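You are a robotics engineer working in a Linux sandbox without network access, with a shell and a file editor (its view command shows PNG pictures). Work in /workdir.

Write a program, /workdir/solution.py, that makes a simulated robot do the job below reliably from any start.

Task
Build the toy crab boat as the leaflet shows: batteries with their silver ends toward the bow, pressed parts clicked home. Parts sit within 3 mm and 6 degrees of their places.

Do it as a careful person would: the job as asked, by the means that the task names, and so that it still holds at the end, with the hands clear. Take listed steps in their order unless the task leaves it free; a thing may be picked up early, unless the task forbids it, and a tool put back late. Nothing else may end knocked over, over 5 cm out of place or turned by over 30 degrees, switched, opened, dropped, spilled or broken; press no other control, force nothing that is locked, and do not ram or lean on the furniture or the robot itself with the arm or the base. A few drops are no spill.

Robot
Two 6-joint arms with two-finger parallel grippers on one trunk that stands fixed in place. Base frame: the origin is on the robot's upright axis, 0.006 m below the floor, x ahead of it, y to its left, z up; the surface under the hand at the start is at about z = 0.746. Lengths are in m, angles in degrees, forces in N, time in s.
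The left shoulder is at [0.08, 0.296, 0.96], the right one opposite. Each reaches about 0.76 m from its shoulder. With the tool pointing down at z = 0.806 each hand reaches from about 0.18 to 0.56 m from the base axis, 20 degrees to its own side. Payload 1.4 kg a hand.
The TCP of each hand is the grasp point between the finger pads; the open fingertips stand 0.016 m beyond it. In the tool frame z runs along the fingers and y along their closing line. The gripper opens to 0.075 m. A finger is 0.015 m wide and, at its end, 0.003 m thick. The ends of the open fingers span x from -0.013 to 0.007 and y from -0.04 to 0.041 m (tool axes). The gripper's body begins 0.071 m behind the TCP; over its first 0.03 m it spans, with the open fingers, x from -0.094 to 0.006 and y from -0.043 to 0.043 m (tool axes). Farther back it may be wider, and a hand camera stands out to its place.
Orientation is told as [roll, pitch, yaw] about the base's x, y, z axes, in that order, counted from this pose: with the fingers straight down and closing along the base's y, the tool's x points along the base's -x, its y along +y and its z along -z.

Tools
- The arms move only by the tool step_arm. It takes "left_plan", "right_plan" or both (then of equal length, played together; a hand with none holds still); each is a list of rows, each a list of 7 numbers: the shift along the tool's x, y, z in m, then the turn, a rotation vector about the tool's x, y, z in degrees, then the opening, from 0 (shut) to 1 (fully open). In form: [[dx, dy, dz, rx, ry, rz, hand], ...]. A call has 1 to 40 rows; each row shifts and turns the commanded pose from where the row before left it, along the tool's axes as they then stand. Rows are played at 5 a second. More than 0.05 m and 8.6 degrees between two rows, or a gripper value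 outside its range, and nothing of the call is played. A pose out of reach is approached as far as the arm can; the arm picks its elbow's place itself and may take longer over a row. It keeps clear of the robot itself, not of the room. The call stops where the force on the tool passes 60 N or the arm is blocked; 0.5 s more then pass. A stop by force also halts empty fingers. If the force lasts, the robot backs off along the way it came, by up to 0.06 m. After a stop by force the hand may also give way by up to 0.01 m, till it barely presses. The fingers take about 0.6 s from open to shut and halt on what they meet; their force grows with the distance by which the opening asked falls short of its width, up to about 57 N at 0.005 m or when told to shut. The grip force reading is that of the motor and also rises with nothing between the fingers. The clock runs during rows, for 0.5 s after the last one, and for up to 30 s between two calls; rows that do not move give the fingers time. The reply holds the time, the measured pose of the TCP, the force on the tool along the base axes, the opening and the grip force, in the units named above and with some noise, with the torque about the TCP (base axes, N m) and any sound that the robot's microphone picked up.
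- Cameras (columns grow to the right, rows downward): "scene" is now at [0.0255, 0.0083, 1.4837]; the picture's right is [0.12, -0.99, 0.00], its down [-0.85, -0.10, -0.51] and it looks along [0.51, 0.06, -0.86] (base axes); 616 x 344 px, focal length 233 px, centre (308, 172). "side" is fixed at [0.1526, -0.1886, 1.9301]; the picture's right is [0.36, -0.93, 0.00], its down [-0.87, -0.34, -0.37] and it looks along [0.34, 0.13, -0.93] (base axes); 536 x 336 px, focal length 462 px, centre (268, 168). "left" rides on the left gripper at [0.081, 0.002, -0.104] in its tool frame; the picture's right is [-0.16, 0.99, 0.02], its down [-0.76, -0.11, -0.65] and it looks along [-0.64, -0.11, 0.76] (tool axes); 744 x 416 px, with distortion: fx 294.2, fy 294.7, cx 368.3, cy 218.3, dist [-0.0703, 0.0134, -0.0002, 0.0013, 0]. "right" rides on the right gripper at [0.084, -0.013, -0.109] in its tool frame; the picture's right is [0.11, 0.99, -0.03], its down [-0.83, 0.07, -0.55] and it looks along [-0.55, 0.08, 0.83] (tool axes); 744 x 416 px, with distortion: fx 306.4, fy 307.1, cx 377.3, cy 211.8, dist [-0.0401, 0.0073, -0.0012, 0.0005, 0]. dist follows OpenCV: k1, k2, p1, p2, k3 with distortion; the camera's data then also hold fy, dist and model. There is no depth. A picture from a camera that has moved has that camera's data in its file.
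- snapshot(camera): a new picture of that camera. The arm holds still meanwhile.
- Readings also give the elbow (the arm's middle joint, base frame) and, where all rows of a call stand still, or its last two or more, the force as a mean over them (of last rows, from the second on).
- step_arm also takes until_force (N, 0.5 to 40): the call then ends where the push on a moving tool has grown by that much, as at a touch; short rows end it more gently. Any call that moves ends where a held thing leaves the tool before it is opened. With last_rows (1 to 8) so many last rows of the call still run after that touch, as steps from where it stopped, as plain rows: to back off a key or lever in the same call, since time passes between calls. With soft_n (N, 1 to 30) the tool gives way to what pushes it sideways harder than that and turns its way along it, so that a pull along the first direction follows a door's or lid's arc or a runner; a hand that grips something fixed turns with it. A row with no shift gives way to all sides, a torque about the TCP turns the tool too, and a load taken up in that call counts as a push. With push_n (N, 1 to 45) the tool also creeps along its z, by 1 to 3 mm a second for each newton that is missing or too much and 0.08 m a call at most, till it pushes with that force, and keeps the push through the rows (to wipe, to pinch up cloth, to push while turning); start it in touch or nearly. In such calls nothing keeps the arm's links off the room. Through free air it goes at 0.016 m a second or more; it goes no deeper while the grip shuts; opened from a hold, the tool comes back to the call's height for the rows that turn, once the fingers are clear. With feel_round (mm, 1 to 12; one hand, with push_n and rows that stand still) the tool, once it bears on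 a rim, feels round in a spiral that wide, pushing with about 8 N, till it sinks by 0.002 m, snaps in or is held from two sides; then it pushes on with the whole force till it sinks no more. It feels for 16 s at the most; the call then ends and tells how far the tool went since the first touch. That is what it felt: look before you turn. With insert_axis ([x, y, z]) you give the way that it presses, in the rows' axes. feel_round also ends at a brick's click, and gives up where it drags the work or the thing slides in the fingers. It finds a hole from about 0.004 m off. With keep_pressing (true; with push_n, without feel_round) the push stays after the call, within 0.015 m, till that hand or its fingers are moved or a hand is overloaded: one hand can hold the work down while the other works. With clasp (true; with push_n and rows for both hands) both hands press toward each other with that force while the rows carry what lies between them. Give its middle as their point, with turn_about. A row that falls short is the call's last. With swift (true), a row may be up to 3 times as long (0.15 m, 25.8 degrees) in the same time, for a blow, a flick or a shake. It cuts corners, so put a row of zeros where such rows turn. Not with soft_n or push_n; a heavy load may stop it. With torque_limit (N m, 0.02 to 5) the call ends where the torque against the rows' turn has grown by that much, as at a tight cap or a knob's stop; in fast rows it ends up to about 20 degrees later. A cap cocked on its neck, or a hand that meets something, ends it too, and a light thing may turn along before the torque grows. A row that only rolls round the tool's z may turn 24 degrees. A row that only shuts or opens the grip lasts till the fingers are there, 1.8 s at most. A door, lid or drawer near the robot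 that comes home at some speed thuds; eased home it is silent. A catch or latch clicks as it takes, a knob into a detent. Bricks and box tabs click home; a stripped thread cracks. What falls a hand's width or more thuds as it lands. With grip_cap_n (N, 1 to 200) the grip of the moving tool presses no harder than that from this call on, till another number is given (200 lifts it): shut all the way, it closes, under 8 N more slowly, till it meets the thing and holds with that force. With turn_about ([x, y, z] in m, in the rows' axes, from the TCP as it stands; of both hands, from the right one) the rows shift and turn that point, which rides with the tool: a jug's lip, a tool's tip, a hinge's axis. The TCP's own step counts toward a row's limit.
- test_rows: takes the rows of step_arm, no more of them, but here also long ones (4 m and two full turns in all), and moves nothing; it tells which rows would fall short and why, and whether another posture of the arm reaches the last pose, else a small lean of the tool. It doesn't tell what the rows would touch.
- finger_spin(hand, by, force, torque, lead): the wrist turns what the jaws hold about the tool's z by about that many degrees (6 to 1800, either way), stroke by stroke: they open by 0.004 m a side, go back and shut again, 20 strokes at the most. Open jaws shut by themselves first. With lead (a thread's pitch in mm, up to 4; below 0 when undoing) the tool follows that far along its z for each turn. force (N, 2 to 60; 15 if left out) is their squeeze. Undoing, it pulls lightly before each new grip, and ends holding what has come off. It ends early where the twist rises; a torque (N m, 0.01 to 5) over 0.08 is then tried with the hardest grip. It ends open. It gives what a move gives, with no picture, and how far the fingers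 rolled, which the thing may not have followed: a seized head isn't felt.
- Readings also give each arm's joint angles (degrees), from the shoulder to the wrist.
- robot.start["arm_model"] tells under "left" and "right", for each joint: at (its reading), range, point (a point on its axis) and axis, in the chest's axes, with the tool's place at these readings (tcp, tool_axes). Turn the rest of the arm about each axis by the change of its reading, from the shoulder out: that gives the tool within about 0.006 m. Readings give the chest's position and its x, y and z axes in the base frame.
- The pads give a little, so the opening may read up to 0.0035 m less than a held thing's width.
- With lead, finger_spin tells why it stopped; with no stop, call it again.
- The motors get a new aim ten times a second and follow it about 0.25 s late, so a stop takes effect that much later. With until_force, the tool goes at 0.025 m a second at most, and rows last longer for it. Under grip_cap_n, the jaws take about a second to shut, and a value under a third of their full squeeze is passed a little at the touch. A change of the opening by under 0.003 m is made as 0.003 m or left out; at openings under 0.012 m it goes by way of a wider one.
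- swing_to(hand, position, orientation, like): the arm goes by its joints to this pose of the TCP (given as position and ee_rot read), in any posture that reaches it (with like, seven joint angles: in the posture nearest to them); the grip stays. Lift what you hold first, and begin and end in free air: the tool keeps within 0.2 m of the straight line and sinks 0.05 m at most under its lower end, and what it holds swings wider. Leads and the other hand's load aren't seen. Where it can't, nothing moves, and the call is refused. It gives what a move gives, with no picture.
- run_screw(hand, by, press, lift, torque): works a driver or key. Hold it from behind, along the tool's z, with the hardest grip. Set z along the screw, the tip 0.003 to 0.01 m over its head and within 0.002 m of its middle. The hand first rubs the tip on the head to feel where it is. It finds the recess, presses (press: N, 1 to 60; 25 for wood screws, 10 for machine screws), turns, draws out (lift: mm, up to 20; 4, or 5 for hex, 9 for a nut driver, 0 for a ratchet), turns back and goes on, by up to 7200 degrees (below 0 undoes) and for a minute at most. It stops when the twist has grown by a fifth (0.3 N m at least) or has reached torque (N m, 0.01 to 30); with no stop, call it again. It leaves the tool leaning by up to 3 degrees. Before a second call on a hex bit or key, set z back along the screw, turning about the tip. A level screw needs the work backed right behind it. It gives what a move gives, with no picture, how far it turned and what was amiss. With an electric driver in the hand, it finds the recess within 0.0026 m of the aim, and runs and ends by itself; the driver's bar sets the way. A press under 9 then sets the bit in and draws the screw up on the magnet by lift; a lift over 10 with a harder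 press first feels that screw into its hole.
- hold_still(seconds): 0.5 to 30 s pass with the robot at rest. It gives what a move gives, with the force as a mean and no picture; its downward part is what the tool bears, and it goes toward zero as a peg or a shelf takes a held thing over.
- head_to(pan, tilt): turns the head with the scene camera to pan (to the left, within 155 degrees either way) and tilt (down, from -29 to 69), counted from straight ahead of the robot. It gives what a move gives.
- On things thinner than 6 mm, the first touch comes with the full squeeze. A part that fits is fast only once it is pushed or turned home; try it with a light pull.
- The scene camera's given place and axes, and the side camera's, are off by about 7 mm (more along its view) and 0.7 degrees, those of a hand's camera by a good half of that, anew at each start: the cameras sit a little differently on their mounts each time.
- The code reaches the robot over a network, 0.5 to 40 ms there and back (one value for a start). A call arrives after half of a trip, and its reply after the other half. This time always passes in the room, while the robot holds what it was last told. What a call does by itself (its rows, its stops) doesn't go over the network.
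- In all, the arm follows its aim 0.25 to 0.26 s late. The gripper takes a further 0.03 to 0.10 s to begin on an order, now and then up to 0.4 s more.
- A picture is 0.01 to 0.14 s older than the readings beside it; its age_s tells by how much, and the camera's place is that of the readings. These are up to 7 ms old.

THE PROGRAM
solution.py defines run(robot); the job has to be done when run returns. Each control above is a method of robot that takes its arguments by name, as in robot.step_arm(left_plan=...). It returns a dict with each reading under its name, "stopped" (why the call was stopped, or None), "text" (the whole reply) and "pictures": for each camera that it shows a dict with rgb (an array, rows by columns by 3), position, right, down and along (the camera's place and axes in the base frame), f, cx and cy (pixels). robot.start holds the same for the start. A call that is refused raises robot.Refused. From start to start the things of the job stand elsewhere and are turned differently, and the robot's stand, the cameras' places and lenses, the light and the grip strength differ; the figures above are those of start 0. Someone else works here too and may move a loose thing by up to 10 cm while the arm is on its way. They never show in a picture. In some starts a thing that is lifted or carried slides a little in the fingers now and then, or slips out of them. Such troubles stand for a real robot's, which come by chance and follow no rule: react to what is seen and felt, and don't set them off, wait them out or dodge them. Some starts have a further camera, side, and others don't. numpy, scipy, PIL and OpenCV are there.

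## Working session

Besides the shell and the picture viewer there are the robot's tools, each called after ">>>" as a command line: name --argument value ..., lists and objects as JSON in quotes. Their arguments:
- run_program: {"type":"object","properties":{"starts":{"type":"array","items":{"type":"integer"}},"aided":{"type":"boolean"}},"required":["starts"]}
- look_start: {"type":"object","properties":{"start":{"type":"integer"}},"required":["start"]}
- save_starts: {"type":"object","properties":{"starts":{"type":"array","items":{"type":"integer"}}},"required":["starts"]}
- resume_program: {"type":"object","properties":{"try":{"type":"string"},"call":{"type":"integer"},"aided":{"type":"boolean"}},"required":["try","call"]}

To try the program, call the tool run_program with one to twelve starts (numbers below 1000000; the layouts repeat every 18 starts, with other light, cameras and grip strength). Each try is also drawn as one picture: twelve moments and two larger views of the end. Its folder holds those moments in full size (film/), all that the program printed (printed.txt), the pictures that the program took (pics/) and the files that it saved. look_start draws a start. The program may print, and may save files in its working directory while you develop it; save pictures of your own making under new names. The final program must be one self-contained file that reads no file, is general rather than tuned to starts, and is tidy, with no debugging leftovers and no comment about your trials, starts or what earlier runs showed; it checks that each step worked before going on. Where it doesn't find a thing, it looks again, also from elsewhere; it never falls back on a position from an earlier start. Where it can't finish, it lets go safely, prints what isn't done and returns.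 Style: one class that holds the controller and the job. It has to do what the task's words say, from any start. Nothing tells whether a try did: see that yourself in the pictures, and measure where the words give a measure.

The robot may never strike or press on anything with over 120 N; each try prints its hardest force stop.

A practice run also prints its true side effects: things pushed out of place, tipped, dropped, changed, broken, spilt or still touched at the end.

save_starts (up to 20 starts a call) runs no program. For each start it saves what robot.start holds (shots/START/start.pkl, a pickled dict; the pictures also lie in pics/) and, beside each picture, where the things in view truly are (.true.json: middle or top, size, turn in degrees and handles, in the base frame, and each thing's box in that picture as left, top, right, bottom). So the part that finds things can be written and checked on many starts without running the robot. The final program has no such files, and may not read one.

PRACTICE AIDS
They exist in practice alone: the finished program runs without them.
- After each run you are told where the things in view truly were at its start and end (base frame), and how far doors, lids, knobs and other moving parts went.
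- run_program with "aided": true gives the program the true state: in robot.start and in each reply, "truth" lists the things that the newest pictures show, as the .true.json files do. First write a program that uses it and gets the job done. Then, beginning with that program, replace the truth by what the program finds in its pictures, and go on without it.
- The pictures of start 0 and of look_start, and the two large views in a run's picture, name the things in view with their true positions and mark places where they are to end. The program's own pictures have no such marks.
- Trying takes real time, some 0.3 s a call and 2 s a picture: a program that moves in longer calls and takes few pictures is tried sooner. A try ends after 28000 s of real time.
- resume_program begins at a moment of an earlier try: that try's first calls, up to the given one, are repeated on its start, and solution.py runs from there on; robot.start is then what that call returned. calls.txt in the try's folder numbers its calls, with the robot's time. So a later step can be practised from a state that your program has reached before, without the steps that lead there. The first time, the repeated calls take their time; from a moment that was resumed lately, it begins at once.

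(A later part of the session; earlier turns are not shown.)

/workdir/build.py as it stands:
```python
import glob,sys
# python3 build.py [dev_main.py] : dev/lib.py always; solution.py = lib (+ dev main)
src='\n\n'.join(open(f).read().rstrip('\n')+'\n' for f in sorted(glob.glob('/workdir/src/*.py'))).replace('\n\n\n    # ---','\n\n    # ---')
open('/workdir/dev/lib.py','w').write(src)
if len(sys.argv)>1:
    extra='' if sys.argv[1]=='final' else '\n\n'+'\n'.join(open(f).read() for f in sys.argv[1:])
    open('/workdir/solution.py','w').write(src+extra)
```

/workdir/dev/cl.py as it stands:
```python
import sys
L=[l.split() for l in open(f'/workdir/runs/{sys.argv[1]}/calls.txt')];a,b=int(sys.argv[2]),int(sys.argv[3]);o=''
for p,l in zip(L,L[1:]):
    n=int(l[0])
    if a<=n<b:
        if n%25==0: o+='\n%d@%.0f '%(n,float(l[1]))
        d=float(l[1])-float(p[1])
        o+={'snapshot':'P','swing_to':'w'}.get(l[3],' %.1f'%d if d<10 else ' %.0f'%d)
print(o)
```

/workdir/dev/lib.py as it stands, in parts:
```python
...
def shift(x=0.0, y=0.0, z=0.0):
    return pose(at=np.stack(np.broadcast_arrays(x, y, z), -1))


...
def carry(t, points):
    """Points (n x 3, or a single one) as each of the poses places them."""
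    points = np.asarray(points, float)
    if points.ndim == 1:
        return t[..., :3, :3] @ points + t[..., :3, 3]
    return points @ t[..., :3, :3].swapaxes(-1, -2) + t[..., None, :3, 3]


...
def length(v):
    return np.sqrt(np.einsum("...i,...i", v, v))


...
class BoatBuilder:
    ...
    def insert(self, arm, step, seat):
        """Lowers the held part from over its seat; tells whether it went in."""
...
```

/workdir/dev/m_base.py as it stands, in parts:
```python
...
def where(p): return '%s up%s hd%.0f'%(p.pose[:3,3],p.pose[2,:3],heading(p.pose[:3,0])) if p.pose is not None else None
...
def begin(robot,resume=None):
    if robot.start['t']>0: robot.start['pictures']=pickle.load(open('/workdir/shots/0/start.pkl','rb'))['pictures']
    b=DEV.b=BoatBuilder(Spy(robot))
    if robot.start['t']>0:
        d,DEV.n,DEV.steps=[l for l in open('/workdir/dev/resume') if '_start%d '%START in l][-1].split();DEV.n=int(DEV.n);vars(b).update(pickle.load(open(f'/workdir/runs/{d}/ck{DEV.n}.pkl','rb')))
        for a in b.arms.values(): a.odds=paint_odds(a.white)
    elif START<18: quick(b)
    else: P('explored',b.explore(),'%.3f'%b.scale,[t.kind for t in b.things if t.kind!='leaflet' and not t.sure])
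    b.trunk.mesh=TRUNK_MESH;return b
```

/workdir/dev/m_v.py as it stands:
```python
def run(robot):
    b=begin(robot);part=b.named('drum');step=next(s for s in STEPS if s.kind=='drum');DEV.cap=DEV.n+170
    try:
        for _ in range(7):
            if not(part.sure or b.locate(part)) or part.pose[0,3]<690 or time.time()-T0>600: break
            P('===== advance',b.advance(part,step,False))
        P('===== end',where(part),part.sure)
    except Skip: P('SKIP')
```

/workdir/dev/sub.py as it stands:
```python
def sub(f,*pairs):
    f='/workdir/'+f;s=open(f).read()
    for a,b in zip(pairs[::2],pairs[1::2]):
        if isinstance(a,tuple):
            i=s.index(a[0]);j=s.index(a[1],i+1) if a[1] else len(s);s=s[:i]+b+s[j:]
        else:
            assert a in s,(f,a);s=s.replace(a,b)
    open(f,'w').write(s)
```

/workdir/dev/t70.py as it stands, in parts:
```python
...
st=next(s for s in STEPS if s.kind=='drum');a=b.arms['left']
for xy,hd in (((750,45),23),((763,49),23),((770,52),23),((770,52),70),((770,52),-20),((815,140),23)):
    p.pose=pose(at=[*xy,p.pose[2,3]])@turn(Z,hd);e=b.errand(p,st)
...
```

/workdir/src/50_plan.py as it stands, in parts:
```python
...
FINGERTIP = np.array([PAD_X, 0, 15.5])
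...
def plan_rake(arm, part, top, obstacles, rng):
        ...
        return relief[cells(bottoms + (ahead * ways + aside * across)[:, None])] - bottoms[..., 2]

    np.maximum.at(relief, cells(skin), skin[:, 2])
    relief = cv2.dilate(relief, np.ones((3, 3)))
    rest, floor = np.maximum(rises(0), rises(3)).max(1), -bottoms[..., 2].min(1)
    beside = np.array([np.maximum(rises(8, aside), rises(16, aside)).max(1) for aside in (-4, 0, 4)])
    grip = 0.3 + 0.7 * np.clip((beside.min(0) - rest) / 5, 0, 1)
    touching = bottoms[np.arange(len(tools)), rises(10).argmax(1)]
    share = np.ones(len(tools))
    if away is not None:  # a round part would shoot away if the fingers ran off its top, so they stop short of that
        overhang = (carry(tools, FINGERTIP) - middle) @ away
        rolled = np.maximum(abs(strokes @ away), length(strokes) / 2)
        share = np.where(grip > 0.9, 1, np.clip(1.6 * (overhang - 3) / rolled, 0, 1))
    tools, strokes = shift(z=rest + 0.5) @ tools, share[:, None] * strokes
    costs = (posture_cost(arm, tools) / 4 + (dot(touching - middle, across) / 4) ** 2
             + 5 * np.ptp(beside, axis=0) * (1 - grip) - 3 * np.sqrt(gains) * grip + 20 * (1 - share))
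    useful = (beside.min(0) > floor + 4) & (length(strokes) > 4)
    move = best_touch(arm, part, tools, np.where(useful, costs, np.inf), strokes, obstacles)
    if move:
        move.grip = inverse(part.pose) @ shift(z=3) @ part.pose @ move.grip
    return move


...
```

```bash
cd /workdir; cat > /tmp/e.py <<'E'
import sys;sys.path.insert(0,'/workdir/dev')
from sub import sub
sub('src/50_plan.py','''    share = np.ones(len(tools))
''','''    tools, share = shift(z=rest + 0.5) @ tools, np.ones(len(tools))
''','''        overhang = (carry(tools, FINGERTIP) - middle) @ away
        rolled = np.maximum(abs(strokes @ away), length(strokes) / 2)
        share = np.where(grip > 0.9, 1, np.clip(1.6 * (overhang - 3) / rolled, 0, 1))
    tools, strokes = shift(z=rest + 0.5) @ tools, share[:, None] * strokes
''','''        tips, rolled = carry(tools, FINGERTIP) - middle, np.maximum(abs(strokes @ away), length(strokes) / 2)
        share = np.where((grip > 0.9) & (tips[:, 2] < 4), 1, np.clip(1.6 * (tips @ away - 3) / rolled, 0, 1))
        strokes = share[:, None] * strokes
''','20 * (1 - share))','12 * (1 - share))')
E
python3 /tmp/e.py; python3 build.py dev/m_base.py dev/m_v.py; cd dev; sed -i 's/,((815,140),23)//; s/((770,52),70),//' t70.py; timeout 280 python3 t70.py
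```

```text
0.9517895110322171 [763.1  49.4  10.1] -67.83065720132657
[('leaflet', array([ 650., -213.,    2.])), ('hull', array([ 434., -319.,    0.])), ('slipway', array([ 434., -319.,    0.])), ('deck', array([ 282., -305.,   -1.])), ('rack', array([571.,  16.,   1.])), ('drum', array([763.,  49.,  10.])), ('mast', array([659., -71.,  -0.]))]
(750, 45) 23 reach 739.0 -20.0
  snatch (24, 16, np.float64(62.0), array([-0.5,  0.7]), array([-4.,  6.,  4.]))
  rake -10.7 tilt 62.0 hd 2.0 xz,yz [-0.  -0.9] tip [13.7 10.4 21. ] in part [16.7  4.3 11. ] stroke [-25.8   4.5   0. ] in part [-21.9  14.2   0. ]
  rake -12.2 tilt 64.0 hd -37.0 xz,yz [-0.3  0.9] tip [16.5  6.8 19.5] in part [17.8 -0.2  9.4] stroke [-24.   -4.2   0. ] in part [-23.7   5.5   0. ]
  rake -11.1 tilt 64.0 hd -1.0 xz,yz [-0.  -0.9] tip [21.9  6.6 19.3] in part [22.7 -2.5  9.2] stroke [-31.9  -5.6   0. ] in part [-31.6   7.3   0. ]
  t 15
(763, 49) 23 reach 750.0 -20.0
  snatch (29, 16, np.float64(63.0), array([-0.6,  0.7]), array([-4.,  6.,  4.]))
  rake -5.4 tilt 69.0 hd -23.0 xz,yz [-0.1  0.9] tip [13.7  9.8 22.5] in part [16.5  3.6 12.4] stroke [-25.3   4.5   0. ] in part [-21.5  14.    0. ]
  rake -3.6 tilt 70.0 hd -2.0 xz,yz [-0.1 -0.9] tip [11.6  2.6 23.4] in part [11.8 -2.1 13.3] stroke [-20.2  11.6   0. ] in part [-14.   18.6   0. ]
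  rake -2.3 tilt 69.0 hd -2.0 xz,yz [-0.1 -0.9] tip [12.6  5.6 22.7] in part [13.8  0.2 12.6] stroke [-24.9  14.4   0. ] in part [-17.3  23.    0. ]
  t 13
(770, 52) 23 reach 756.0 -19.0
  snatch (33, 15, np.float64(62.0), array([0.1, 0.9]), array([ 2., 19.,  3.]))
  rake 0.8 tilt 71.0 hd -29.0 xz,yz [0.  0.9] tip [ 7.   4.6 24.4] in part [ 8.3  1.5 14.4] stroke [-12.9  10.9   0. ] in part [-7.7 15.   0. ]
  rake 1.7 tilt 69.0 hd -6.0 xz,yz [-0.  -0.9] tip [ 7.3  7.4 23.8] in part [ 9.6  4.  13.7] stroke [-16.2  13.6   0. ] in part [-9.6 18.9  0. ]
  rake 0.1 tilt 71.0 hd -8.0 xz,yz [-0.2 -0.9] tip [12.4  7.8 23.8] in part [14.5  2.3 13.7] stroke [-28.2  23.6   0. ] in part [-16.7  32.8   0. ]
  t 13
(770, 52) -20 reach 756.0 -19.0
  snatch None
  rake 6.5 tilt 74.0 hd -4.0 xz,yz [-0.3 -0.9] tip [ 8.2 -4.1 25.2] in part [ 9.1 -1.1 15.2] stroke [-7.2  8.6  0. ] in part [-9.7  5.6  0. ]
  rake -3.9 tilt 67.0 hd -33.0 xz,yz [-0.5  0.8] tip [ 8.5 28.2 15.1] in part [-1.7 29.4  5. ] stroke [-35.  -60.6   0. ] in part [-12.2 -68.9   0. ]
  rake 6.6 tilt 72.0 hd -29.0 xz,yz [-0.1  0.9] tip [ 5.4 -8.5 24.6] in part [ 8.  -6.1 14.6] stroke [-6.5  5.5  0. ] in part [-8.   2.9  0. ]
  t 11
```

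>>> run_program --starts '[119,101,47]' --aided true

```text
start 119: the program ran to its end; ended at 251 s after 120 calls; force stops 0; side effects: none; picture: runs/065_start119/film.png
truly, at the start (base frame, m): ballast bar middle [0.447, -0.079, 0.752], turned -120.0 degrees; toy creel middle [0.606, -0.711, 0.757], turned 161.0 degrees; toy creel middle [0.615, 0.183, 0.757], turned -12.0 degrees; fish hatch middle [0.404, 0.028, 0.754], turned -40.0 degrees; winch drum middle [0.771, 0.062, 0.755], turned 23.0 degrees; wheelhouse middle [0.456, 0.211, 0.765], turned 102.0 degrees; smoke stack middle [0.222, -0.521, 0.761], turned -68.0 degrees; boat mast middle [0.669, -0.059, 0.808], turned -75.0 degrees; life ring middle [0.257, -0.668, 0.749], turned -117.0 degrees; boat rudder middle [0.52, 0.082, 0.765], turned 83.0 degrees; battery middle [0.462, -0.019, 0.751], turned 160.0 degrees; battery middle [0.735, -0.127, 0.751], turned -103.0 degrees; boat motor middle [0.346, 0.098, 0.753], turned -168.0 degrees; boat deck middle [0.296, -0.298, 0.756], turned -108.0 degrees; cabin roof middle [0.528, -0.432, 0.756], turned 110.0 degrees; red side light middle [0.26, -0.524, 0.751], turned 85.0 degrees
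truly, at the end (base frame, m): ballast bar middle [0.447, -0.079, 0.752], turned -120.0 degrees; toy creel middle [0.606, -0.711, 0.757], turned 161.0 degrees; toy creel middle [0.615, 0.183, 0.757], turned -12.0 degrees; fish hatch middle [0.404, 0.028, 0.754], turned -40.0 degrees; winch drum middle [0.386, -0.087, 0.755], turned -17.0 degrees; wheelhouse middle [0.456, 0.211, 0.765], turned 102.0 degrees; smoke stack middle [0.222, -0.521, 0.761], turned -68.0 degrees; boat mast middle [0.669, -0.059, 0.808], turned -75.0 degrees; life ring middle [0.257, -0.668, 0.749], turned -117.0 degrees; boat rudder middle [0.52, 0.082, 0.765], turned 83.0 degrees; battery middle [0.462, -0.019, 0.751], turned 160.0 degrees; battery middle [0.735, -0.127, 0.751], turned -103.0 degrees; boat motor middle [0.346, 0.098, 0.753], turned -168.0 degrees; boat deck middle [0.296, -0.298, 0.756], turned -108.0 degrees; cabin roof middle [0.528, -0.432, 0.756], turned 110.0 degrees; boat hull middle [0.449, -0.303, 0.791], turned -104.0 degrees

start 101: the program ran to its end; ended at 345 s after 150 calls; force stops 0; side effects: none; picture: runs/065_start101/film.png
truly, at the start (base frame, m): ballast bar middle [0.447, -0.079, 0.752], turned -120.0 degrees; toy creel middle [0.606, -0.711, 0.757], turned 161.0 degrees; toy creel middle [0.615, 0.183, 0.757], turned -12.0 degrees; fish hatch middle [0.404, 0.028, 0.754], turned -40.0 degrees; winch drum middle [0.771, 0.062, 0.755], turned 23.0 degrees; wheelhouse middle [0.456, 0.211, 0.765], turned 102.0 degrees; smoke stack middle [0.222, -0.521, 0.761], turned -68.0 degrees; boat mast middle [0.669, -0.059, 0.808], turned -75.0 degrees; life ring middle [0.257, -0.668, 0.749], turned -117.0 degrees; boat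 rudder middle [0.52, 0.082, 0.765], turned 83.0 degrees; battery middle [0.462, -0.019, 0.751], turned 160.0 degrees; battery middle [0.735, -0.127, 0.751], turned -103.0 degrees; boat motor middle [0.346, 0.098, 0.753], turned -168.0 degrees; boat deck middle [0.296, -0.298, 0.756], turned -108.0 degrees; cabin roof middle [0.528, -0.432, 0.756], turned 110.0 degrees; red side light middle [0.26, -0.524, 0.751], turned 85.0 degrees
truly, at the end (base frame, m): ballast bar middle [0.447, -0.079, 0.752], turned -120.0 degrees; toy creel middle [0.606, -0.711, 0.757], turned 161.0 degrees; toy creel middle [0.615, 0.183, 0.757], turned -12.0 degrees; fish hatch middle [0.404, 0.028, 0.754], turned -40.0 degrees; winch drum middle [0.398, -0.074, 0.755], turned 162.0 degrees; wheelhouse middle [0.456, 0.211, 0.765], turned 102.0 degrees; smoke stack middle [0.222, -0.521, 0.761], turned -68.0 degrees; boat mast middle [0.669, -0.059, 0.808], turned -75.0 degrees; life ring middle [0.257, -0.668, 0.749], turned -117.0 degrees; boat rudder middle [0.52, 0.082, 0.765], turned 83.0 degrees; battery middle [0.462, -0.019, 0.751], turned 160.0 degrees; battery middle [0.735, -0.127, 0.751], turned -103.0 degrees; boat motor middle [0.346, 0.098, 0.753], turned -168.0 degrees; boat deck middle [0.296, -0.298, 0.756], turned -108.0 degrees; cabin roof middle [0.528, -0.432, 0.756], turned 110.0 degrees; red side light middle [0.26, -0.524, 0.751], turned 85.0 degrees

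start 47: the program ran to its end; ended at 501 s after 206 calls; force stops 0; side effects: none; picture: runs/065_start47/film.png
truly, at the start (base frame, m): ballast bar middle [0.447, -0.079, 0.752], turned -120.0 degrees; toy creel middle [0.606, -0.711, 0.757], turned 161.0 degrees; toy creel middle [0.615, 0.183, 0.757], turned -12.0 degrees; fish hatch middle [0.404, 0.028, 0.754], turned -40.0 degrees; winch drum middle [0.771, 0.062, 0.755], turned 23.0 degrees; wheelhouse middle [0.456, 0.211, 0.765], turned 102.0 degrees; smoke stack middle [0.222, -0.521, 0.761], turned -68.0 degrees; boat mast middle [0.669, -0.059, 0.808], turned -75.0 degrees; life ring middle [0.257, -0.668, 0.749], turned -117.0 degrees; boat rudder middle [0.52, 0.082, 0.765], turned 83.0 degrees; battery middle [0.462, -0.019, 0.751], turned 160.0 degrees; battery middle [0.735, -0.127, 0.751], turned -103.0 degrees; boat motor middle [0.346, 0.098, 0.753], turned -168.0 degrees; boat deck middle [0.296, -0.298, 0.756], turned -108.0 degrees; cabin roof middle [0.528, -0.432, 0.756], turned 110.0 degrees; red side light middle [0.26, -0.524, 0.751], turned 85.0 degrees
truly, at the end (base frame, m): ballast bar middle [0.447, -0.079, 0.752], turned -120.0 degrees; toy creel middle [0.606, -0.711, 0.757], turned 161.0 degrees; toy creel middle [0.615, 0.183, 0.757], turned -12.0 degrees; fish hatch middle [0.404, 0.028, 0.754], turned -40.0 degrees; winch drum middle [0.384, -0.079, 0.755], turned -13.0 degrees; wheelhouse middle [0.456, 0.211, 0.765], turned 102.0 degrees; smoke stack middle [0.222, -0.521, 0.761], turned -68.0 degrees; boat mast middle [0.669, -0.059, 0.808], turned -75.0 degrees; life ring middle [0.257, -0.668, 0.749], turned -117.0 degrees; boat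 rudder middle [0.52, 0.082, 0.765], turned 83.0 degrees; battery middle [0.462, -0.019, 0.751], turned 160.0 degrees; battery middle [0.735, -0.127, 0.751], turned -103.0 degrees; boat motor middle [0.346, 0.098, 0.753], turned -168.0 degrees; boat deck middle [0.296, -0.298, 0.756], turned -108.0 degrees; cabin roof middle [0.528, -0.432, 0.756], turned 110.0 degrees; boat hull middle [0.449, -0.303, 0.791], turned -104.0 degrees
```

```bash
cd /workdir; python3 build.py final; for s in 119 101 47; do echo "== $s"; grep -v refit runs/065_start$s/log.txt | cut -c1-170; done
```

```text
== 119
  70  100  149 explored True 0.951 []
  70  100  182 RAKE drum left c-4 [-21.   0.] [763.3  48.1   9.8] up[ 0. -0.  1.] hd23
  83  152  217 ===== advance True
  89  163  227   search 14 2 0.46
  89  163  227 locate True [747.  42.  10.] up[-0.  0.  1.] hd15
  89  163  256 pick drum [747.  42.  10.] up[-0.  0.  1.] hd15 left c23 w19 S op29 tilt 61>61 to[374.9 -95.7  10.6]
 102  208  288 picked True op 19.4
 111  226  306 ===== advance True
 120  251  326   search 14 2 0.49
 120  251  326 locate True [376.1 -92.8  10.4] up[-0.  0.  1.] hd-17
 120  251  326 ===== end [376.1 -92.8  10.4] up[-0.  0.  1.] hd-17 True
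== 101
  70  101  145 explored True 0.949 []
  70  101  177 RAKE drum left c-3 [-23.  -8.] [763.9  50.    9.2] up[-0.  0.  1.] hd-158
  82  152  213 ===== advance True
  89  172  228 locate True [750.2  43.2   9.6] up[ 0. -0.  1.] hd-158
  89  172  256 RAKE drum left c-11 [-28.  10.] [750.2  43.2   9.6] up[ 0. -0.  1.] hd-158
 107  229  297 ===== advance True
 113  239  306   search 14 2 0.54
 113  239  306 locate True [730.7  45.5   9.3] up[-0.  0.  1.] hd-169
 113  239  353 pick drum [730.7  45.5   9.3] up[-0.  0.  1.] hd-169 left c21 w17 S op27 tilt 59>59 to[388.  -78.7  10.5]
 128  291  388    settle 5 3.6
 131  296  393 picked True op 16.4
 140  314  410 ===== advance True
 150  344  433   search 14 2 0.52
 150  344  433 locate True [388.5 -80.4  10.1] up[ 0. -0.  1.] hd162
 150  344  433 ===== end [388.5 -80.4  10.1] up[ 0. -0.  1.] hd162 True
== 47
  70  100  170 explored True 0.951 ['drum']
  76  143  198   search 14 2 None
  79  152  207  search 50 3 None
  88  170  223  search 140 6 None
  98  201  252  search 120 7 None
 107  223  273  search 120 7 None
 116  246  295  search 120 7 0.35
 122  262  310   search 14 2 0.35
 128  276  325  search 120 6 None
 138  303  348  search 120 7 0.46
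 147  330  370   search 14 2 0.43
 147  330  371 locate True [763.7  47.6  10.1] up[ 0. -0.  1.] hd-158
 147  330  401 RAKE drum left c-5 [-23.  19.] [763.7  47.6  10.1] up[ 0. -0.  1.] hd-158
 163  389  442 ===== advance True
 171  410  458   search 14 2 0.46
 171  410  458 locate True [741.5  65.2   9.6] up[-0. -0.  1.] hd26
 171  410  488 pick drum [741.5  65.2   9.6] up[-0. -0.  1.] hd26 left c18 w19 S op29 tilt 60>60 to[368.  -89.8  10.7]
 181  453  514    settle 5 1.6
 186  459  518    settle 5 1.7
 189  464  523 picked True op 18.3
 198  481  542 ===== advance True
 206  501  558   search 14 2 0.53
 206  501  558 locate True [373.5 -86.4  10. ] up[-0. -0.  1.] hd166
 206  501  558 ===== end [373.5 -86.4  10. ] up[-0. -0.  1.] hd166 True
```

```bash
cd /workdir; python3 build.py final; python3 dev/lint.py | tail -16; grep -n "def plan_rake" -A44 solution.py; grep -nE "open\(|pickle|truth|DEV|print\(" solution.py; tail -4 solution.py; rm -rf keep119; df -h . | tail -1
```

```text
2943 lines; {120: 0, 125: 0, 130: 0}
['triangulate', 'hull_shape', 'deck_shape', 'finger_balls', '__init__']
115 STIFFNESS = np.radians([80, 80, 80, 10, 10, 10])  # N m for a degree
116 MOST_LEAD = (240, 39)  # an arm that falls more millimetres or degrees short of its aim is stopped as blocked
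270 # The faults of an arm's readings, six numbers a row: the joints' offsets, their sag for each N m,
271 # their play, the camera's misplacement on its bracket, and the arm's on the trunk.
533 # Every shape has x toward the bow and z up, as it sits in the finished boat.
752 # Sections of a finger: z, its two ends along x, and its inner and outer face beyond half the opening.
783 # The room's light, and that light as the boat's wood throws it back.
970 # From here on places count from the table: z is 0 on its top, while x and y are about those of the robot.
1301 # Balls are rows of x, y, z and radius.
1432 # Where a part can be held: the point between the pads, the closing line, the width, and a cost.
1433 # A part that swivels on its peg is turned by one of its flats.
1757 if away is not None:  # a round part would shoot away if the fingers ran off its top, so they stop short of that
2348 if move.opening and off[:2] @ side[:2] > 1.2:  # the slanting fingers have met the table early
2703 # A creel's round back doesn't show how it leans, but it lies this low only with its whole base in the frame.
1728:def plan_rake(arm, part, top, obstacles, rng):
1729-    """A stroke of the shut fingers that brings a part to where it is easier to take.
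1730-
1731-    They hook behind it if they can; otherwise they bear on its top."""
1732-    middle, skin = carry(part.pose, part.mesh.middle), carry(part.pose, surface_points(part.mesh, 20000)[0])
1733-    away = rolling_way(arm, part)
1734-    strokes, gains = rake_strokes(arm, middle, skin, away, top, obstacles)
1735-    tools = reachable_tools(arm, rng.normal(skin, (8, 8, 4)), obstacles, rng, 15000)
1736-    if gains.max() < 3 or not len(tools):
1737-        return None
1738-    chosen = rng.choice(len(gains), len(tools), p=gains ** 2 / (gains @ gains))
1739-    strokes, gains, ways = strokes[chosen], gains[chosen], unit(strokes[chosen])
1740-    balls, across, relief = hand_balls(arm, 0), np.cross(Z, ways), np.zeros((300, 300))
1741-    balls = balls[balls[:, 2] > -45]
1742-    bottoms = carry(tools, balls[:, :3]) - np.outer(balls[:, 3], Z)
1743-
1744-    def cells(points):
1745-        return tuple(np.moveaxis(np.clip(points - middle + 150, 0, 299).astype(int), -1, 0)[:2])
1746-
1747-    def rises(ahead, aside=0):
1748-        """How far each ball has to rise to be clear of the part and the table, with the fingers shifted so far."""
1749-        return relief[cells(bottoms + (ahead * ways + aside * across)[:, None])] - bottoms[..., 2]
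1750-
1751-    np.maximum.at(relief, cells(skin), skin[:, 2])
1752-    relief = cv2.dilate(relief, np.ones((3, 3)))
1753-    rest, floor = np.maximum(rises(0), rises(3)).max(1), -bottoms[..., 2].min(1)
1754-    beside = np.array([np.maximum(rises(8, aside), rises(16, aside)).max(1) for aside in (-4, 0, 4)])
1755-    grip = 0.3 + 0.7 * np.clip((beside.min(0) - rest) / 5, 0, 1)
1756-    touching = bottoms[np.arange(len(tools)), rises(10).argmax(1)]
1757-    tools, share = shift(z=rest + 0.5) @ tools, np.ones(len(tools))
1758-    if away is not None:  # a round part would shoot away if the fingers ran off its top, so they stop short of that
1759-        tips, rolled = carry(tools, FINGERTIP) - middle, np.maximum(abs(strokes @ away), length(strokes) / 2)
1760-        share = np.where((grip > 0.9) & (tips[:, 2] < 4), 1, np.clip(1.6 * (tips @ away - 3) / rolled, 0, 1))
1761-        strokes = share[:, None] * strokes
1762-    costs = (posture_cost(arm, tools) / 4 + (dot(touching - middle, across) / 4) ** 2
1763-             + 5 * np.ptp(beside, axis=0) * (1 - grip) - 3 * np.sqrt(gains) * grip + 12 * (1 - share))
1764-    useful = (beside.min(0) > floor + 4) & (length(strokes) > 4)
1765-    move = best_touch(arm, part, tools, np.where(useful, costs, np.inf), strokes, obstacles)
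1766-    if move:
1767-        move.grip = inverse(part.pose) @ shift(z=3) @ part.pose @ move.grip
1768-    return move
1769-
1770-
1771-def cheapest(moves):
1772-    return min(filter(None, moves), key=lambda move: move.cost, default=None)
2932:            print("Stopped, as a measurement failed:", error)
2938:        print("Not fitted: " + ", ".join(step.kind for step in undone) if undone else "The boat is built.")


def run(robot):
    BoatBuilder(robot).build()
/dev/vda        252G   27G   55G  33% /
```

>>> run_program --starts '[122,123,124,125,128,137]'

```text
start 122: the program ran to its end; ended at 1916 s after 1019 calls; force stops 0; side effects: none; picture: runs/066_start122/film.png
truly, at the start (base frame, m): ballast bar middle [0.505, -0.33, 0.755], turned 43.0 degrees; toy creel middle [0.407, 0.25, 0.761], turned -125.0 degrees; toy creel middle [0.346, 0.171, 0.761], turned -41.0 degrees; fish hatch middle [0.569, -0.481, 0.758], turned 83.0 degrees; winch drum middle [0.606, 0.256, 0.759], turned -107.0 degrees; wheelhouse middle [0.769, -0.443, 0.769], turned 71.0 degrees; smoke stack middle [0.423, -0.4, 0.765], turned 73.0 degrees; boat mast middle [0.604, 0.446, 0.815], turned 121.0 degrees; life ring middle [0.644, -0.479, 0.752], turned -60.0 degrees; boat rudder middle [0.638, 0.114, 0.769], turned -82.0 degrees; battery middle [0.262, 0.088, 0.754], turned -7.0 degrees; battery middle [0.42, 0.143, 0.754], turned 30.0 degrees; boat motor middle [0.506, 0.444, 0.757], turned -114.0 degrees; boat deck middle [0.371, -0.185, 0.76], turned -86.0 degrees; cabin roof middle [0.376, 0.388, 0.759], turned 125.0 degrees; red side light middle [0.222, 0.285, 0.754], turned 62.0 degrees
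truly, at the end (base frame, m): ballast bar middle [0.562, -0.154, 0.782], turned 101.0 degrees; toy creel middle [0.524, 0.04, 0.836], turned 101.0 degrees; toy creel middle [0.531, 0.0, 0.836], turned -79.0 degrees; fish hatch middle [0.539, -0.042, 0.834], turned 100.0 degrees; winch drum middle [0.547, -0.083, 0.839], turned -79.0 degrees; wheelhouse middle [0.559, -0.143, 0.845], turned -79.0 degrees; smoke stack middle [0.555, -0.127, 0.889], turned 149.0 degrees; boat mast middle [0.568, -0.191, 0.891], turned -77.0 degrees; life ring middle [0.575, -0.22, 0.828], turned 2.0 degrees; boat rudder middle [0.511, 0.109, 0.792], turned -79.0 degrees; battery middle [0.537, -0.03, 0.785], turned -78.0 degrees; battery middle [0.549, -0.09, 0.785], turned -79.0 degrees; boat motor middle [0.525, 0.032, 0.783], turned -79.0 degrees; boat deck middle [0.55, -0.096, 0.831], turned -79.0 degrees; cabin roof middle [0.559, -0.143, 0.872], turned -79.0 degrees; red side light middle [0.581, -0.159, 0.881], turned 54.0 degrees
The boat is built.

start 123: the program ran to its end; ended at 2472 s after 1309 calls; force stops 1, the hardest at 60 N; side effects: none; picture: runs/066_start123/film.png
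truly, at the start (base frame, m): ballast bar middle [0.272, 0.219, 0.754], turned 63.0 degrees; toy creel middle [0.649, 0.476, 0.759], turned 110.0 degrees; toy creel middle [0.467, -0.421, 0.759], turned -88.0 degrees; fish hatch middle [0.42, 0.438, 0.756], turned -174.0 degrees; winch drum middle [0.701, 0.279, 0.757], turned 79.0 degrees; wheelhouse middle [0.302, 0.404, 0.767], turned -143.0 degrees; smoke stack middle [0.697, -0.322, 0.764], turned -53.0 degrees; boat mast middle [0.344, 0.19, 0.812], turned -127.0 degrees; life ring middle [0.678, -0.549, 0.752], turned -27.0 degrees; boat rudder middle [0.5, 0.246, 0.767], turned -24.0 degrees; battery middle [0.482, 0.283, 0.754], turned -108.0 degrees; battery middle [0.627, 0.33, 0.754], turned 73.0 degrees; boat motor middle [0.749, -0.206, 0.755], turned 40.0 degrees; boat deck middle [0.398, -0.113, 0.758], turned -82.0 degrees; cabin roof middle [0.551, -0.518, 0.758], turned -60.0 degrees; red side light middle [0.359, -0.363, 0.753], turned -91.0 degrees
truly, at the end (base frame, m): ballast bar middle [0.582, -0.147, 0.78], turned -80.0 degrees; toy creel middle [0.55, 0.042, 0.833], turned -80.0 degrees; toy creel middle [0.556, 0.003, 0.833], turned -80.0 degrees; fish hatch middle [0.563, -0.038, 0.831], turned 99.0 degrees; winch drum middle [0.57, -0.078, 0.835], turned 100.0 degrees; wheelhouse middle [0.579, -0.136, 0.84], turned -80.0 degrees; smoke stack middle [0.577, -0.12, 0.884], turned -57.0 degrees; boat mast middle [0.588, -0.182, 0.885], turned 97.0 degrees; life ring middle [0.592, -0.212, 0.825], turned 59.0 degrees; boat rudder middle [0.539, 0.108, 0.79], turned -80.0 degrees; battery middle [0.571, -0.085, 0.783], turned -80.0 degrees; battery middle [0.562, -0.026, 0.783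], turned -80.0 degrees; boat motor middle [0.551, 0.034, 0.781], turned -81.0 degrees; boat deck middle [0.572, -0.091, 0.828], turned -80.0 degrees; cabin roof middle [0.579, -0.136, 0.867], turned -81.0 degrees; red side light middle [0.6, -0.152, 0.875], turned 68.0 degrees
The boat is built.

start 124: the program ran to its end; ended at 2320 s after 1190 calls; force stops 0; side effects: none; picture: runs/066_start124/film.png
truly, at the start (base frame, m): ballast bar middle [0.625, 0.119, 0.74], turned 162.0 degrees; toy creel middle [0.427, -0.417, 0.745], turned 104.0 degrees; toy creel middle [0.313, 0.117, 0.745], turned 131.0 degrees; fish hatch middle [0.393, -0.572, 0.742], turned 136.0 degrees; winch drum middle [0.631, 0.394, 0.743], turned 79.0 degrees; wheelhouse middle [0.676, -0.559, 0.753], turned -117.0 degrees; smoke stack middle [0.361, 0.075, 0.749], turned -173.0 degrees; boat mast middle [0.438, 0.295, 0.8], turned 51.0 degrees; life ring middle [0.616, -0.281, 0.737], turned 140.0 degrees; boat rudder middle [0.234, 0.257, 0.753], turned 112.0 degrees; battery middle [0.368, 0.375, 0.739], turned -167.0 degrees; battery middle [0.378, 0.31, 0.739], turned -74.0 degrees; boat motor middle [0.355, 0.176, 0.741], turned 112.0 degrees; boat deck middle [0.353, -0.143, 0.744], turned -90.0 degrees; cabin roof middle [0.683, 0.312, 0.743], turned -124.0 degrees; red side light middle [0.518, -0.577, 0.738], turned 110.0 degrees
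truly, at the end (base frame, m): ballast bar middle [0.516, -0.169, 0.766], turned 93.0 degrees; toy creel middle [0.505, 0.029, 0.821], turned -87.0 degrees; toy creel middle [0.507, -0.012, 0.821], turned 93.0 degrees; fish hatch middle [0.51, -0.055, 0.819], turned -87.0 degrees; winch drum middle [0.512, -0.097, 0.823], turned 94.0 degrees; wheelhouse middle [0.515, -0.157, 0.829], turned -86.0 degrees; smoke stack middle [0.513, -0.141, 0.873], turned 120.0 degrees; boat mast middle [0.518, -0.206, 0.875], turned -84.0 degrees; life ring middle [0.519, -0.237, 0.812], turned 132.0 degrees; boat rudder middle [0.501, 0.099, 0.776], turned -88.0 degrees; battery middle [0.512, -0.104, 0.769], turned -87.0 degrees; battery middle [0.509, -0.042, 0.769], turned -87.0 degrees; boat motor middle [0.505, 0.021, 0.767], turned -86.0 degrees; boat deck middle [0.512, -0.11, 0.816], turned -87.0 degrees; cabin roof middle [0.515, -0.157, 0.856], turned -86.0 degrees
The boat is built.

start 125: the program ran to its end; ended at 735 s after 297 calls; force stops 0; side effects: none; picture: runs/066_start125/film.png
truly, at the start (base frame, m): ballast bar middle [0.344, 0.305, 0.744], turned 72.0 degrees; toy creel middle [0.386, 0.221, 0.749], turned 130.0 degrees; toy creel middle [0.531, 0.279, 0.749], turned -47.0 degrees; fish hatch middle [0.504, 0.205, 0.746], turned -144.0 degrees; winch drum middle [0.694, 0.152, 0.747], turned 177.0 degrees; wheelhouse middle [0.678, -0.246, 0.758], turned 76.0 degrees; smoke stack middle [0.309, -0.137, 0.754], turned -141.0 degrees; boat mast middle [0.525, 0.22, 0.748], turned -105.0 degrees; life ring middle [0.528, -0.266, 0.741], turned -119.0 degrees; boat rudder middle [0.593, 0.308, 0.741], turned 80.0 degrees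; battery middle [0.46, 0.399, 0.743], turned 62.0 degrees; battery middle [0.683, 0.037, 0.743], turned 113.0 degrees; boat motor middle [0.424, 0.313, 0.745], turned -66.0 degrees; boat deck middle [0.409, -0.083, 0.748], turned -92.0 degrees; cabin roof middle [0.46, -0.402, 0.748], turned -118.0 degrees; red side light middle [0.403, -0.316, 0.743], turned 42.0 degrees
truly, at the end (base frame, m): ballast bar middle [0.561, -0.14, 0.771], turned -92.0 degrees; toy creel middle [0.386, 0.221, 0.749], turned 130.0 degrees; toy creel middle [0.531, 0.279, 0.749], turned -47.0 degrees; fish hatch middle [0.504, 0.205, 0.746], turned -144.0 degrees; winch drum middle [0.402, 0.157, 0.747], turned 157.0 degrees; wheelhouse middle [0.678, -0.246, 0.758], turned 76.0 degrees; smoke stack middle [0.309, -0.137, 0.754], turned -141.0 degrees; boat mast middle [0.525, 0.22, 0.748], turned -105.0 degrees; life ring middle [0.528, -0.266, 0.741], turned -119.0 degrees; boat rudder middle [0.593, 0.308, 0.741], turned 80.0 degrees; battery middle [0.46, 0.399, 0.743], turned 62.0 degrees; battery middle [0.656, 0.032, 0.743], turned 118.0 degrees; boat motor middle [0.57, 0.053, 0.772], turned -93.0 degrees; boat deck middle [0.409, -0.083, 0.748], turned -92.0 degrees; cabin roof middle [0.46, -0.402, 0.748], turned -118.0 degrees; green side light middle [0.586, -0.461, 0.743], turned -145.0 degrees
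Not fitted: battery, battery, rudder, deck, creel, creel, drum, hatch, ring, mast, wheelhouse, roof, red light, green light, stack

start 128: the program ran to its end; ended at 2250 s after 1158 calls; force stops 0; side effects: none; picture: runs/066_start128/film.png
truly, at the start (base frame, m): ballast bar middle [0.374, 0.302, 0.754], turned 81.0 degrees; toy creel middle [0.426, -0.222, 0.759], turned 179.0 degrees; toy creel middle [0.238, 0.522, 0.759], turned 175.0 degrees; fish hatch middle [0.251, 0.455, 0.756], turned 2.0 degrees; winch drum middle [0.672, 0.237, 0.757], turned 111.0 degrees; wheelhouse middle [0.698, -0.143, 0.767], turned 168.0 degrees; smoke stack middle [0.545, -0.231, 0.764], turned 75.0 degrees; boat mast middle [0.321, 0.37, 0.815], turned 116.0 degrees; life ring middle [0.434, -0.353, 0.751], turned -46.0 degrees; boat rudder middle [0.596, 0.445, 0.767], turned -50.0 degrees; battery middle [0.312, 0.29, 0.753], turned 94.0 degrees; battery middle [0.416, 0.534, 0.753], turned -176.0 degrees; boat motor middle [0.443, 0.304, 0.755], turned -165.0 degrees; boat deck middle [0.37, 0.049, 0.758], turned -73.0 degrees; cabin roof middle [0.356, 0.439, 0.758], turned 177.0 degrees; red side light middle [0.61, -0.259, 0.752], turned -91.0 degrees
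truly, at the end (base frame, m): ballast bar middle [0.578, 0.007, 0.781], turned -78.0 degrees; toy creel middle [0.544, 0.163, 0.836], turned 102.0 degrees; toy creel middle [0.535, 0.203, 0.836], turned 102.0 degrees; fish hatch middle [0.554, 0.121, 0.834], turned -78.0 degrees; winch drum middle [0.563, 0.078, 0.839], turned 103.0 degrees; wheelhouse middle [0.575, 0.018, 0.845], turned -78.0 degrees; smoke stack middle [0.572, 0.034, 0.89], turned 107.0 degrees; boat mast middle [0.586, -0.031, 0.892], turned 105.0 degrees; life ring middle [0.593, -0.061, 0.828], turned -37.0 degrees; boat rudder middle [0.52, 0.273, 0.791], turned -78.0 degrees; battery middle [0.551, 0.132, 0.784], turned -78.0 degrees; battery middle [0.564, 0.071, 0.784], turned -78.0 degrees; boat motor middle [0.537, 0.195, 0.782], turned -79.0 degrees; boat deck middle [0.565, 0.065, 0.831], turned -78.0 degrees; cabin roof middle [0.575, 0.018, 0.872], turned -78.0 degrees; red side light middle [0.598, 0.002, 0.881], turned 38.0 degrees
The boat is built.

start 137: the program ran to its end; ended at 5988 s after 2459 calls; force stops 0; side effects: none; picture: runs/066_start137/film.png
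truly, at the start (base frame, m): ballast bar middle [0.447, -0.079, 0.752], turned -120.0 degrees; toy creel middle [0.606, -0.711, 0.757], turned 161.0 degrees; toy creel middle [0.615, 0.183, 0.757], turned -12.0 degrees; fish hatch middle [0.404, 0.028, 0.754], turned -40.0 degrees; winch drum middle [0.771, 0.061, 0.755], turned 23.0 degrees; wheelhouse middle [0.456, 0.211, 0.765], turned 102.0 degrees; smoke stack middle [0.222, -0.521, 0.761], turned -68.0 degrees; boat mast middle [0.668, -0.06, 0.808], turned -75.0 degrees; life ring middle [0.257, -0.668, 0.749], turned -117.0 degrees; boat rudder middle [0.52, 0.082, 0.765], turned 83.0 degrees; battery middle [0.462, -0.019, 0.751], turned 160.0 degrees; battery middle [0.735, -0.128, 0.751], turned -103.0 degrees; boat motor middle [0.346, 0.098, 0.753], turned -168.0 degrees; boat deck middle [0.296, -0.298, 0.756], turned -108.0 degrees; cabin roof middle [0.528, -0.432, 0.756], turned 110.0 degrees; green side light middle [0.352, -0.647, 0.751], turned 147.0 degrees
truly, at the end (base frame, m): ballast bar middle [0.432, -0.366, 0.777], turned -105.0 degrees; toy creel middle [0.606, -0.711, 0.757], turned 161.0 degrees; toy creel middle [0.471, -0.225, 0.827], turned -106.0 degrees; fish hatch middle [0.404, 0.028, 0.754], turned -40.0 degrees; winch drum middle [0.771, 0.061, 0.755], turned 23.0 degrees; wheelhouse middle [0.456, 0.211, 0.765], turned 102.0 degrees; smoke stack middle [0.222, -0.521, 0.761], turned -68.0 degrees; boat mast middle [0.669, -0.06, 0.808], turned -75.0 degrees; life ring middle [0.257, -0.668, 0.749], turned -117.0 degrees; boat rudder middle [0.498, -0.125, 0.786], turned -103.0 degrees; battery middle [0.463, -0.252, 0.78], turned -105.0 degrees; battery middle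 [0.448, -0.307, 0.78], turned -105.0 degrees; boat motor middle [0.479, -0.195, 0.778], turned -105.0 degrees; boat deck middle [0.447, -0.313, 0.823], turned -106.0 degrees; cabin roof middle [0.528, -0.432, 0.756], turned 110.0 degrees; green side light middle [0.352, -0.647, 0.751], turned 147.0 degrees
Not fitted: creel, drum, hatch, ring, mast, wheelhouse, roof, red light, green light, stack
```

```bash
cd /workdir; python3 dev/cl.py 066_start125 165 300 | cut -c1-260; ls runs/066_start125/pics | grep png | tail -32 | tr '\n' ' '; echo; python3 dev/cl.py 066_start137 450 800 | cut -c1-200;  ls runs/066_start137/pics | grep png | head -40 | tr '\n' ' '; ls runs/066_start137/pics | wc -l; cat src/63_survey.py
```

```text
 1.5 6.6wPP 8.8PP 2.1 1.2
175@318  1.2 1.1 1.2 1.1 1.7 5.9w 1.6 1.5 1.5 1.6 1.5 1.0 1.4 1.3 2.4P 5.4wP 16wP 2.0 1.6
200@372  1.7 1.6 1.5 1.6 1.5 1.5 1.6 2.3 2.6P 34wP 2.0P 1.6P 4.0 2.0 7.5wP 8.0wP
225@479  32wP 1.9 1.6 1.1 1.2P 1.2 4.7 2.0 7.5wP 8.4wP 33wP 2.0 1.2 1.1P 1.6
250@551 P 4.2 1.9 5.3wP 6.0wP 37wP 2.9wP 36wP 1.9 1.6 1.1 1.2 1.1 1.2P
275@658  1.2 1.1 1.3 2.3 1.4 2.0 6.3wP 1.9 1.5 0.9 1.7 1.5 2.4 5.4wP 8.3wP 36w
174_left.png 177_left.png 181_left.png 197_left.png 198_right.png 201_left.png 202_right.png 222_left.png 226_left.png 229_left.png 242_left.png 246_left.png 248_left.png 250_left.png 255_left.png 259_left.png 263_left.png 268_left.png 274_left.png 278_left.png 282_left.png 286_left.png 288_left.png 293_left.png 296_left.png 300_left.png 303_left.png 307_left.png 314_left.png 323_left.png 333_left.png 336_left.png 

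450@634  1.5 1.5 1.3 1.3 2.0 1.3 1.3 1.3 1.3 1.4 1.9 1.3 1.3 2.0 1.3 1.7w 1.1 1.2 1.7 1.3 1.5 1.4 1.3 1.3
475@668  1.3 1.3 1.4 0.9 1.6 1.5 2.3PP 12w 8.2wP 1.9 1.5 1.2 1.1 2.3 1.3 2.0 7.8w 1.4 5.9
500@727 wPP 9.9 1.1 1.3 1.1PP 8.8 1.1 1.2 1.1 1.7 1.5 5.2w 1.5 1.5 1.5 1.0 1.6 1.5 2.4P
525@781  8.5wP 2.0 1.5 1.1 1.2 2.5 1.3 2.0 5.8w 1.5 7.0wPP 9.0 1.1 1.1 1.2 1.1PP 2.8
550@827  1.7 6.6w 1.5 1.5 1.5 1.5 1.0 1.6 1.5 2.3P 36wP 4.8wP 8.4wP 36wP 5.4
575@941 wP 8.8 1.7wP 35wP 4.0wP 4.1wP 36wP 3.8wP 7.6wP 34
600@1082 wP 2.0 1.5 1.1 1.2 1.1 1.1P 1.1 1.2 2.5 1.3 1.6 1.5 2.3 6.6wP 8.8 1.4wP 36w
625@1156 P 1.9 1.5 1.1 1.2 2.1 1.3 2.0 6.8wP 2.9 1.7 1.0 1.5 1.6 2.3 5.2wP 7.0wP 5.4w
650@1206 P 2.0 1.5 1.1 1.2 1.1 1.1 1.1 1.1 1.2 1.1 2.5 1.3 2.0 5.0w 1.5 6.8wPP 9.9PP 2.3
675@1252  1.1 1.8 1.7 6.6w 1.6 1.5 1.5 0.9 1.8 1.6 2.3P 9.9w 5.2wP 2.0 1.5 1.1 2.1 1.3 2.0 6.8
700@1308 wP 1.7 1.8 0.9 1.6 1.5 2.3 5.4w 4.2wP 2.0 1.5 1.1 2.1 1.3 2.0 2.4w 1.6 5.2wP
725@1350 P 2.1 1.1 1.1 1.1 1.2PP 2.1 1.1 1.7 1.3 1.6 1.3 1.9 1.0 1.5 1.5 2.4PP 11w 4.4w
750@1391 P 5.8wP 9.3wP 9.6wP 5.8wP 3.0wP 8.2wP 9.3 3.4wP 3.8w
775@1455 P 9.3wP 3.0wP 7.5wP 8.7wP 8.9 0.8wP 8.2wP 7.8w 5.4wP
000_left.png 000_right.png 000_scene.png 000_side.png 007_left.png 010_left.png 012_left.png 014_left.png 017_left.png 019_left.png 022_left.png 024_left.png 027_left.png 029_left.png 031_left.png 034_left.png 036_left.png 038_left.png 041_left.png 043_left.png 047_right.png 050_right.png 052_right.png 054_right.png 057_right.png 059_right.png 062_right.png 064_right.png 067_right.png 069_right.png 071_right.png 074_right.png 076_right.png 078_right.png 081_right.png 083_right.png 089_right.png 1000_right.png 1003_right.png 1006_right.png 1238
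    # ------------------------------------------------------------ the survey

    def survey(self):
        """Pictures of the table from many postures of both arms."""
        views, self.things, self.trunk.pose = [], [], np.eye(4)
        for arm in self.arms.values():
            self.swing(arm, mirrored(arm.hand, PARKED))
            self.set_fingers(arm, 0)
        for arm in self.arms.values():
            for posture in mirrored(arm.hand, SURVEY):
                self.play(arm, [posture] * 4)
                views.append(self.snapshot(arm))
            self.play(arm, [mirrored(arm.hand, PARKED)])
        return views

    def calibrate(self, views):
        """Finds the faults of both arms and the true poses of the pictures; gives the places of the marks in them."""
        own = [[view for view in views if view.hand == hand] for hand in self.arms]
        joints, aims = (np.array([[vars(view.arms[view.hand])[key] for view in some] for some in own])
                        for key in ("joints", "aim"))
        mounts = [nudge(six_of(inverse(tool_pose(arm_root(hand), read)) @ [view.pose for view in some]).mean(0))
                  for hand, read, some in zip(self.arms, joints, own)]

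        def predict(faults):
            arms = zip(self.arms, faults.reshape(2, -1, 6), joints, aims, mounts)
            return np.vstack([tool_pose(arm_root(hand) @ nudge(fault[4]), true_joints(read, lean_of(read, aim), fault))
                              @ mount @ nudge(fault[3]) for hand, fault, read, aim, mount in arms])

        marks = [find_marks(view, mask) for some in own for mask in [finger_mask(some)] for view in some]
        faults, cameras, marks = bundle_adjust(track_marks(views, marks), predict)
        for arm, fault, mount in zip(self.arms.values(), faults, mounts):
            for state in [arm] + [view.arms[arm.hand] for view in views]:
                state.faults, state.mount = fault, mount @ nudge(fault[3])
                state.root = arm_root(arm.hand) @ nudge(fault[4])
        for view, camera in zip(views, cameras):
            view.pose, view.slack = camera, np.diag(np.repeat([0.2, 0.0006], 3) ** 2)
            view.robot = [body for state in view.arms.values()
                          for body in self.bodies_of(state, state.hand == view.hand)]
        return marks

    def level_by(self, plane, views):
        """Counts all places from a plane."""
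        back = inverse(plane)
        for one in views + [body for view in views for body in view.robot] + self.scene() + [self.trunk]:
            one.pose = back @ one.pose
        for arm in self.arms.values():
            arm.root = back @ arm.root

    def find_table(self, views, marks):
        """Finds the table's height, colour and outline, and the leaflet that stands on it."""
        plane = plane_pose(marks[(abs(marks - (520, -50, 750)) < (230, 520, 45)).all(1)], 0.04)
        self.level_by(plane, views)
        for arm in self.arms.values():
            own = [view for view in views if view.hand == arm.hand]
            arm.white = table_white(own)
            arm.odds = paint_odds(arm.white)
            for view in own:
                view.white, view.odds = arm.white, arm.odds
        self.top = find_table_top(views)
        self.things = list(filter(None, [find_leaflet(carry(inverse(plane), marks), self.rng)]))

    def find_big_things(self, views):
        """Finds the hull on its slipway, the deck and the rack, and by them the kit's size; tells whether it did."""
        self.scale = 1.0
        for kinds, stretch in ((["hull on slipway", "hull", "slipway"], 0.06), (["deck"] * 2, 0.02),
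                               (["rack"] * 2, 1e-6)):
            thing, scene = new_thing(kinds[0], self.scale), self.scene()
            for view in views:
                index_colours(view, self.top, scene)
            spots = open_spots(views, self.top, scene, self.top.min(0), (800, self.top[:, 1].max()), 12)
            found = find_thing(views, thing, spots, scene, thing.rests[:1], self.rng, stretch=stretch)
            if not found:
                return thing.kind == "rack"
            self.scale *= found.grown
            self.things += [new_thing(kind, self.scale, found.pose) for kind in kinds[1:]]
        feet = [carry(thing.pose, oblong(160, 60, 0)) for thing in self.things if thing.kind in BIG]
        self.level_by(plane_pose(np.vstack(feet), 0.5), views)
        return True

    def find_parts(self, views):
        """Finds the small parts: first as they mostly lie, then patch by patch in any way.

        Those that don't show have no pose."""
        scene = self.scene()
        parts = [new_thing(kind, self.scale) for kind in DESIGNS for step in STEPS if step.kind == kind != "deck"]
        self.things += parts
        for view in views:
            index_colours(view, self.top, scene)
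        spots = open_spots(views, self.top, scene, self.top.min(0), (850, self.top[:, 1].max()), 4)
        spots = spots[np.min([length((spots - arm.root[:3, 3])[:, :2]) for arm in self.arms.values()], 0) < 800]
        for thorough, part in itertools.product((False, True), parts):
            if part.pose is not None:
                continue
            rests = part.rests if thorough else part.rests[:DESIGNS[part.kind].usual]
            patches = thorough * (spots // 250) @ (100, 1, 0)
            finds = [find_thing(views, part, spots[patches == patch], self.scene(), rests, self.rng)
                     for patch in set(patches)]
            found = max(filter(None, finds), key=lambda one: one.score, default=None)
            if found and (thorough or found.score > 0.45):
                part.pose, part.sure = found.pose, found.score > 0.45
                for view in views:
                    covered = silhouette(view, [part])
                    view.code[covered], view.grain[covered] = 3 * len(SHADES), 0
                filled = np.vstack([surface_points(part.mesh, 600)[0] * (share, share, 1) for share in (1, 0.6, 0.2)])
                spots = spots[cKDTree(carry(part.pose, filled) * (1, 1, 0.3)).query(spots)[0] > 6]
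        feet = [corners[corners[:, 2].argmin()] for part in parts if part.sure
                for corners in [carry(part.pose, part.mesh.corners)]]
        feet += [carry(thing.pose, oblong(160, 60, 0))[::2] for thing in self.things if thing.kind in BIG]
        self.level_by(plane_pose(np.vstack(feet), 0.45), views)
```

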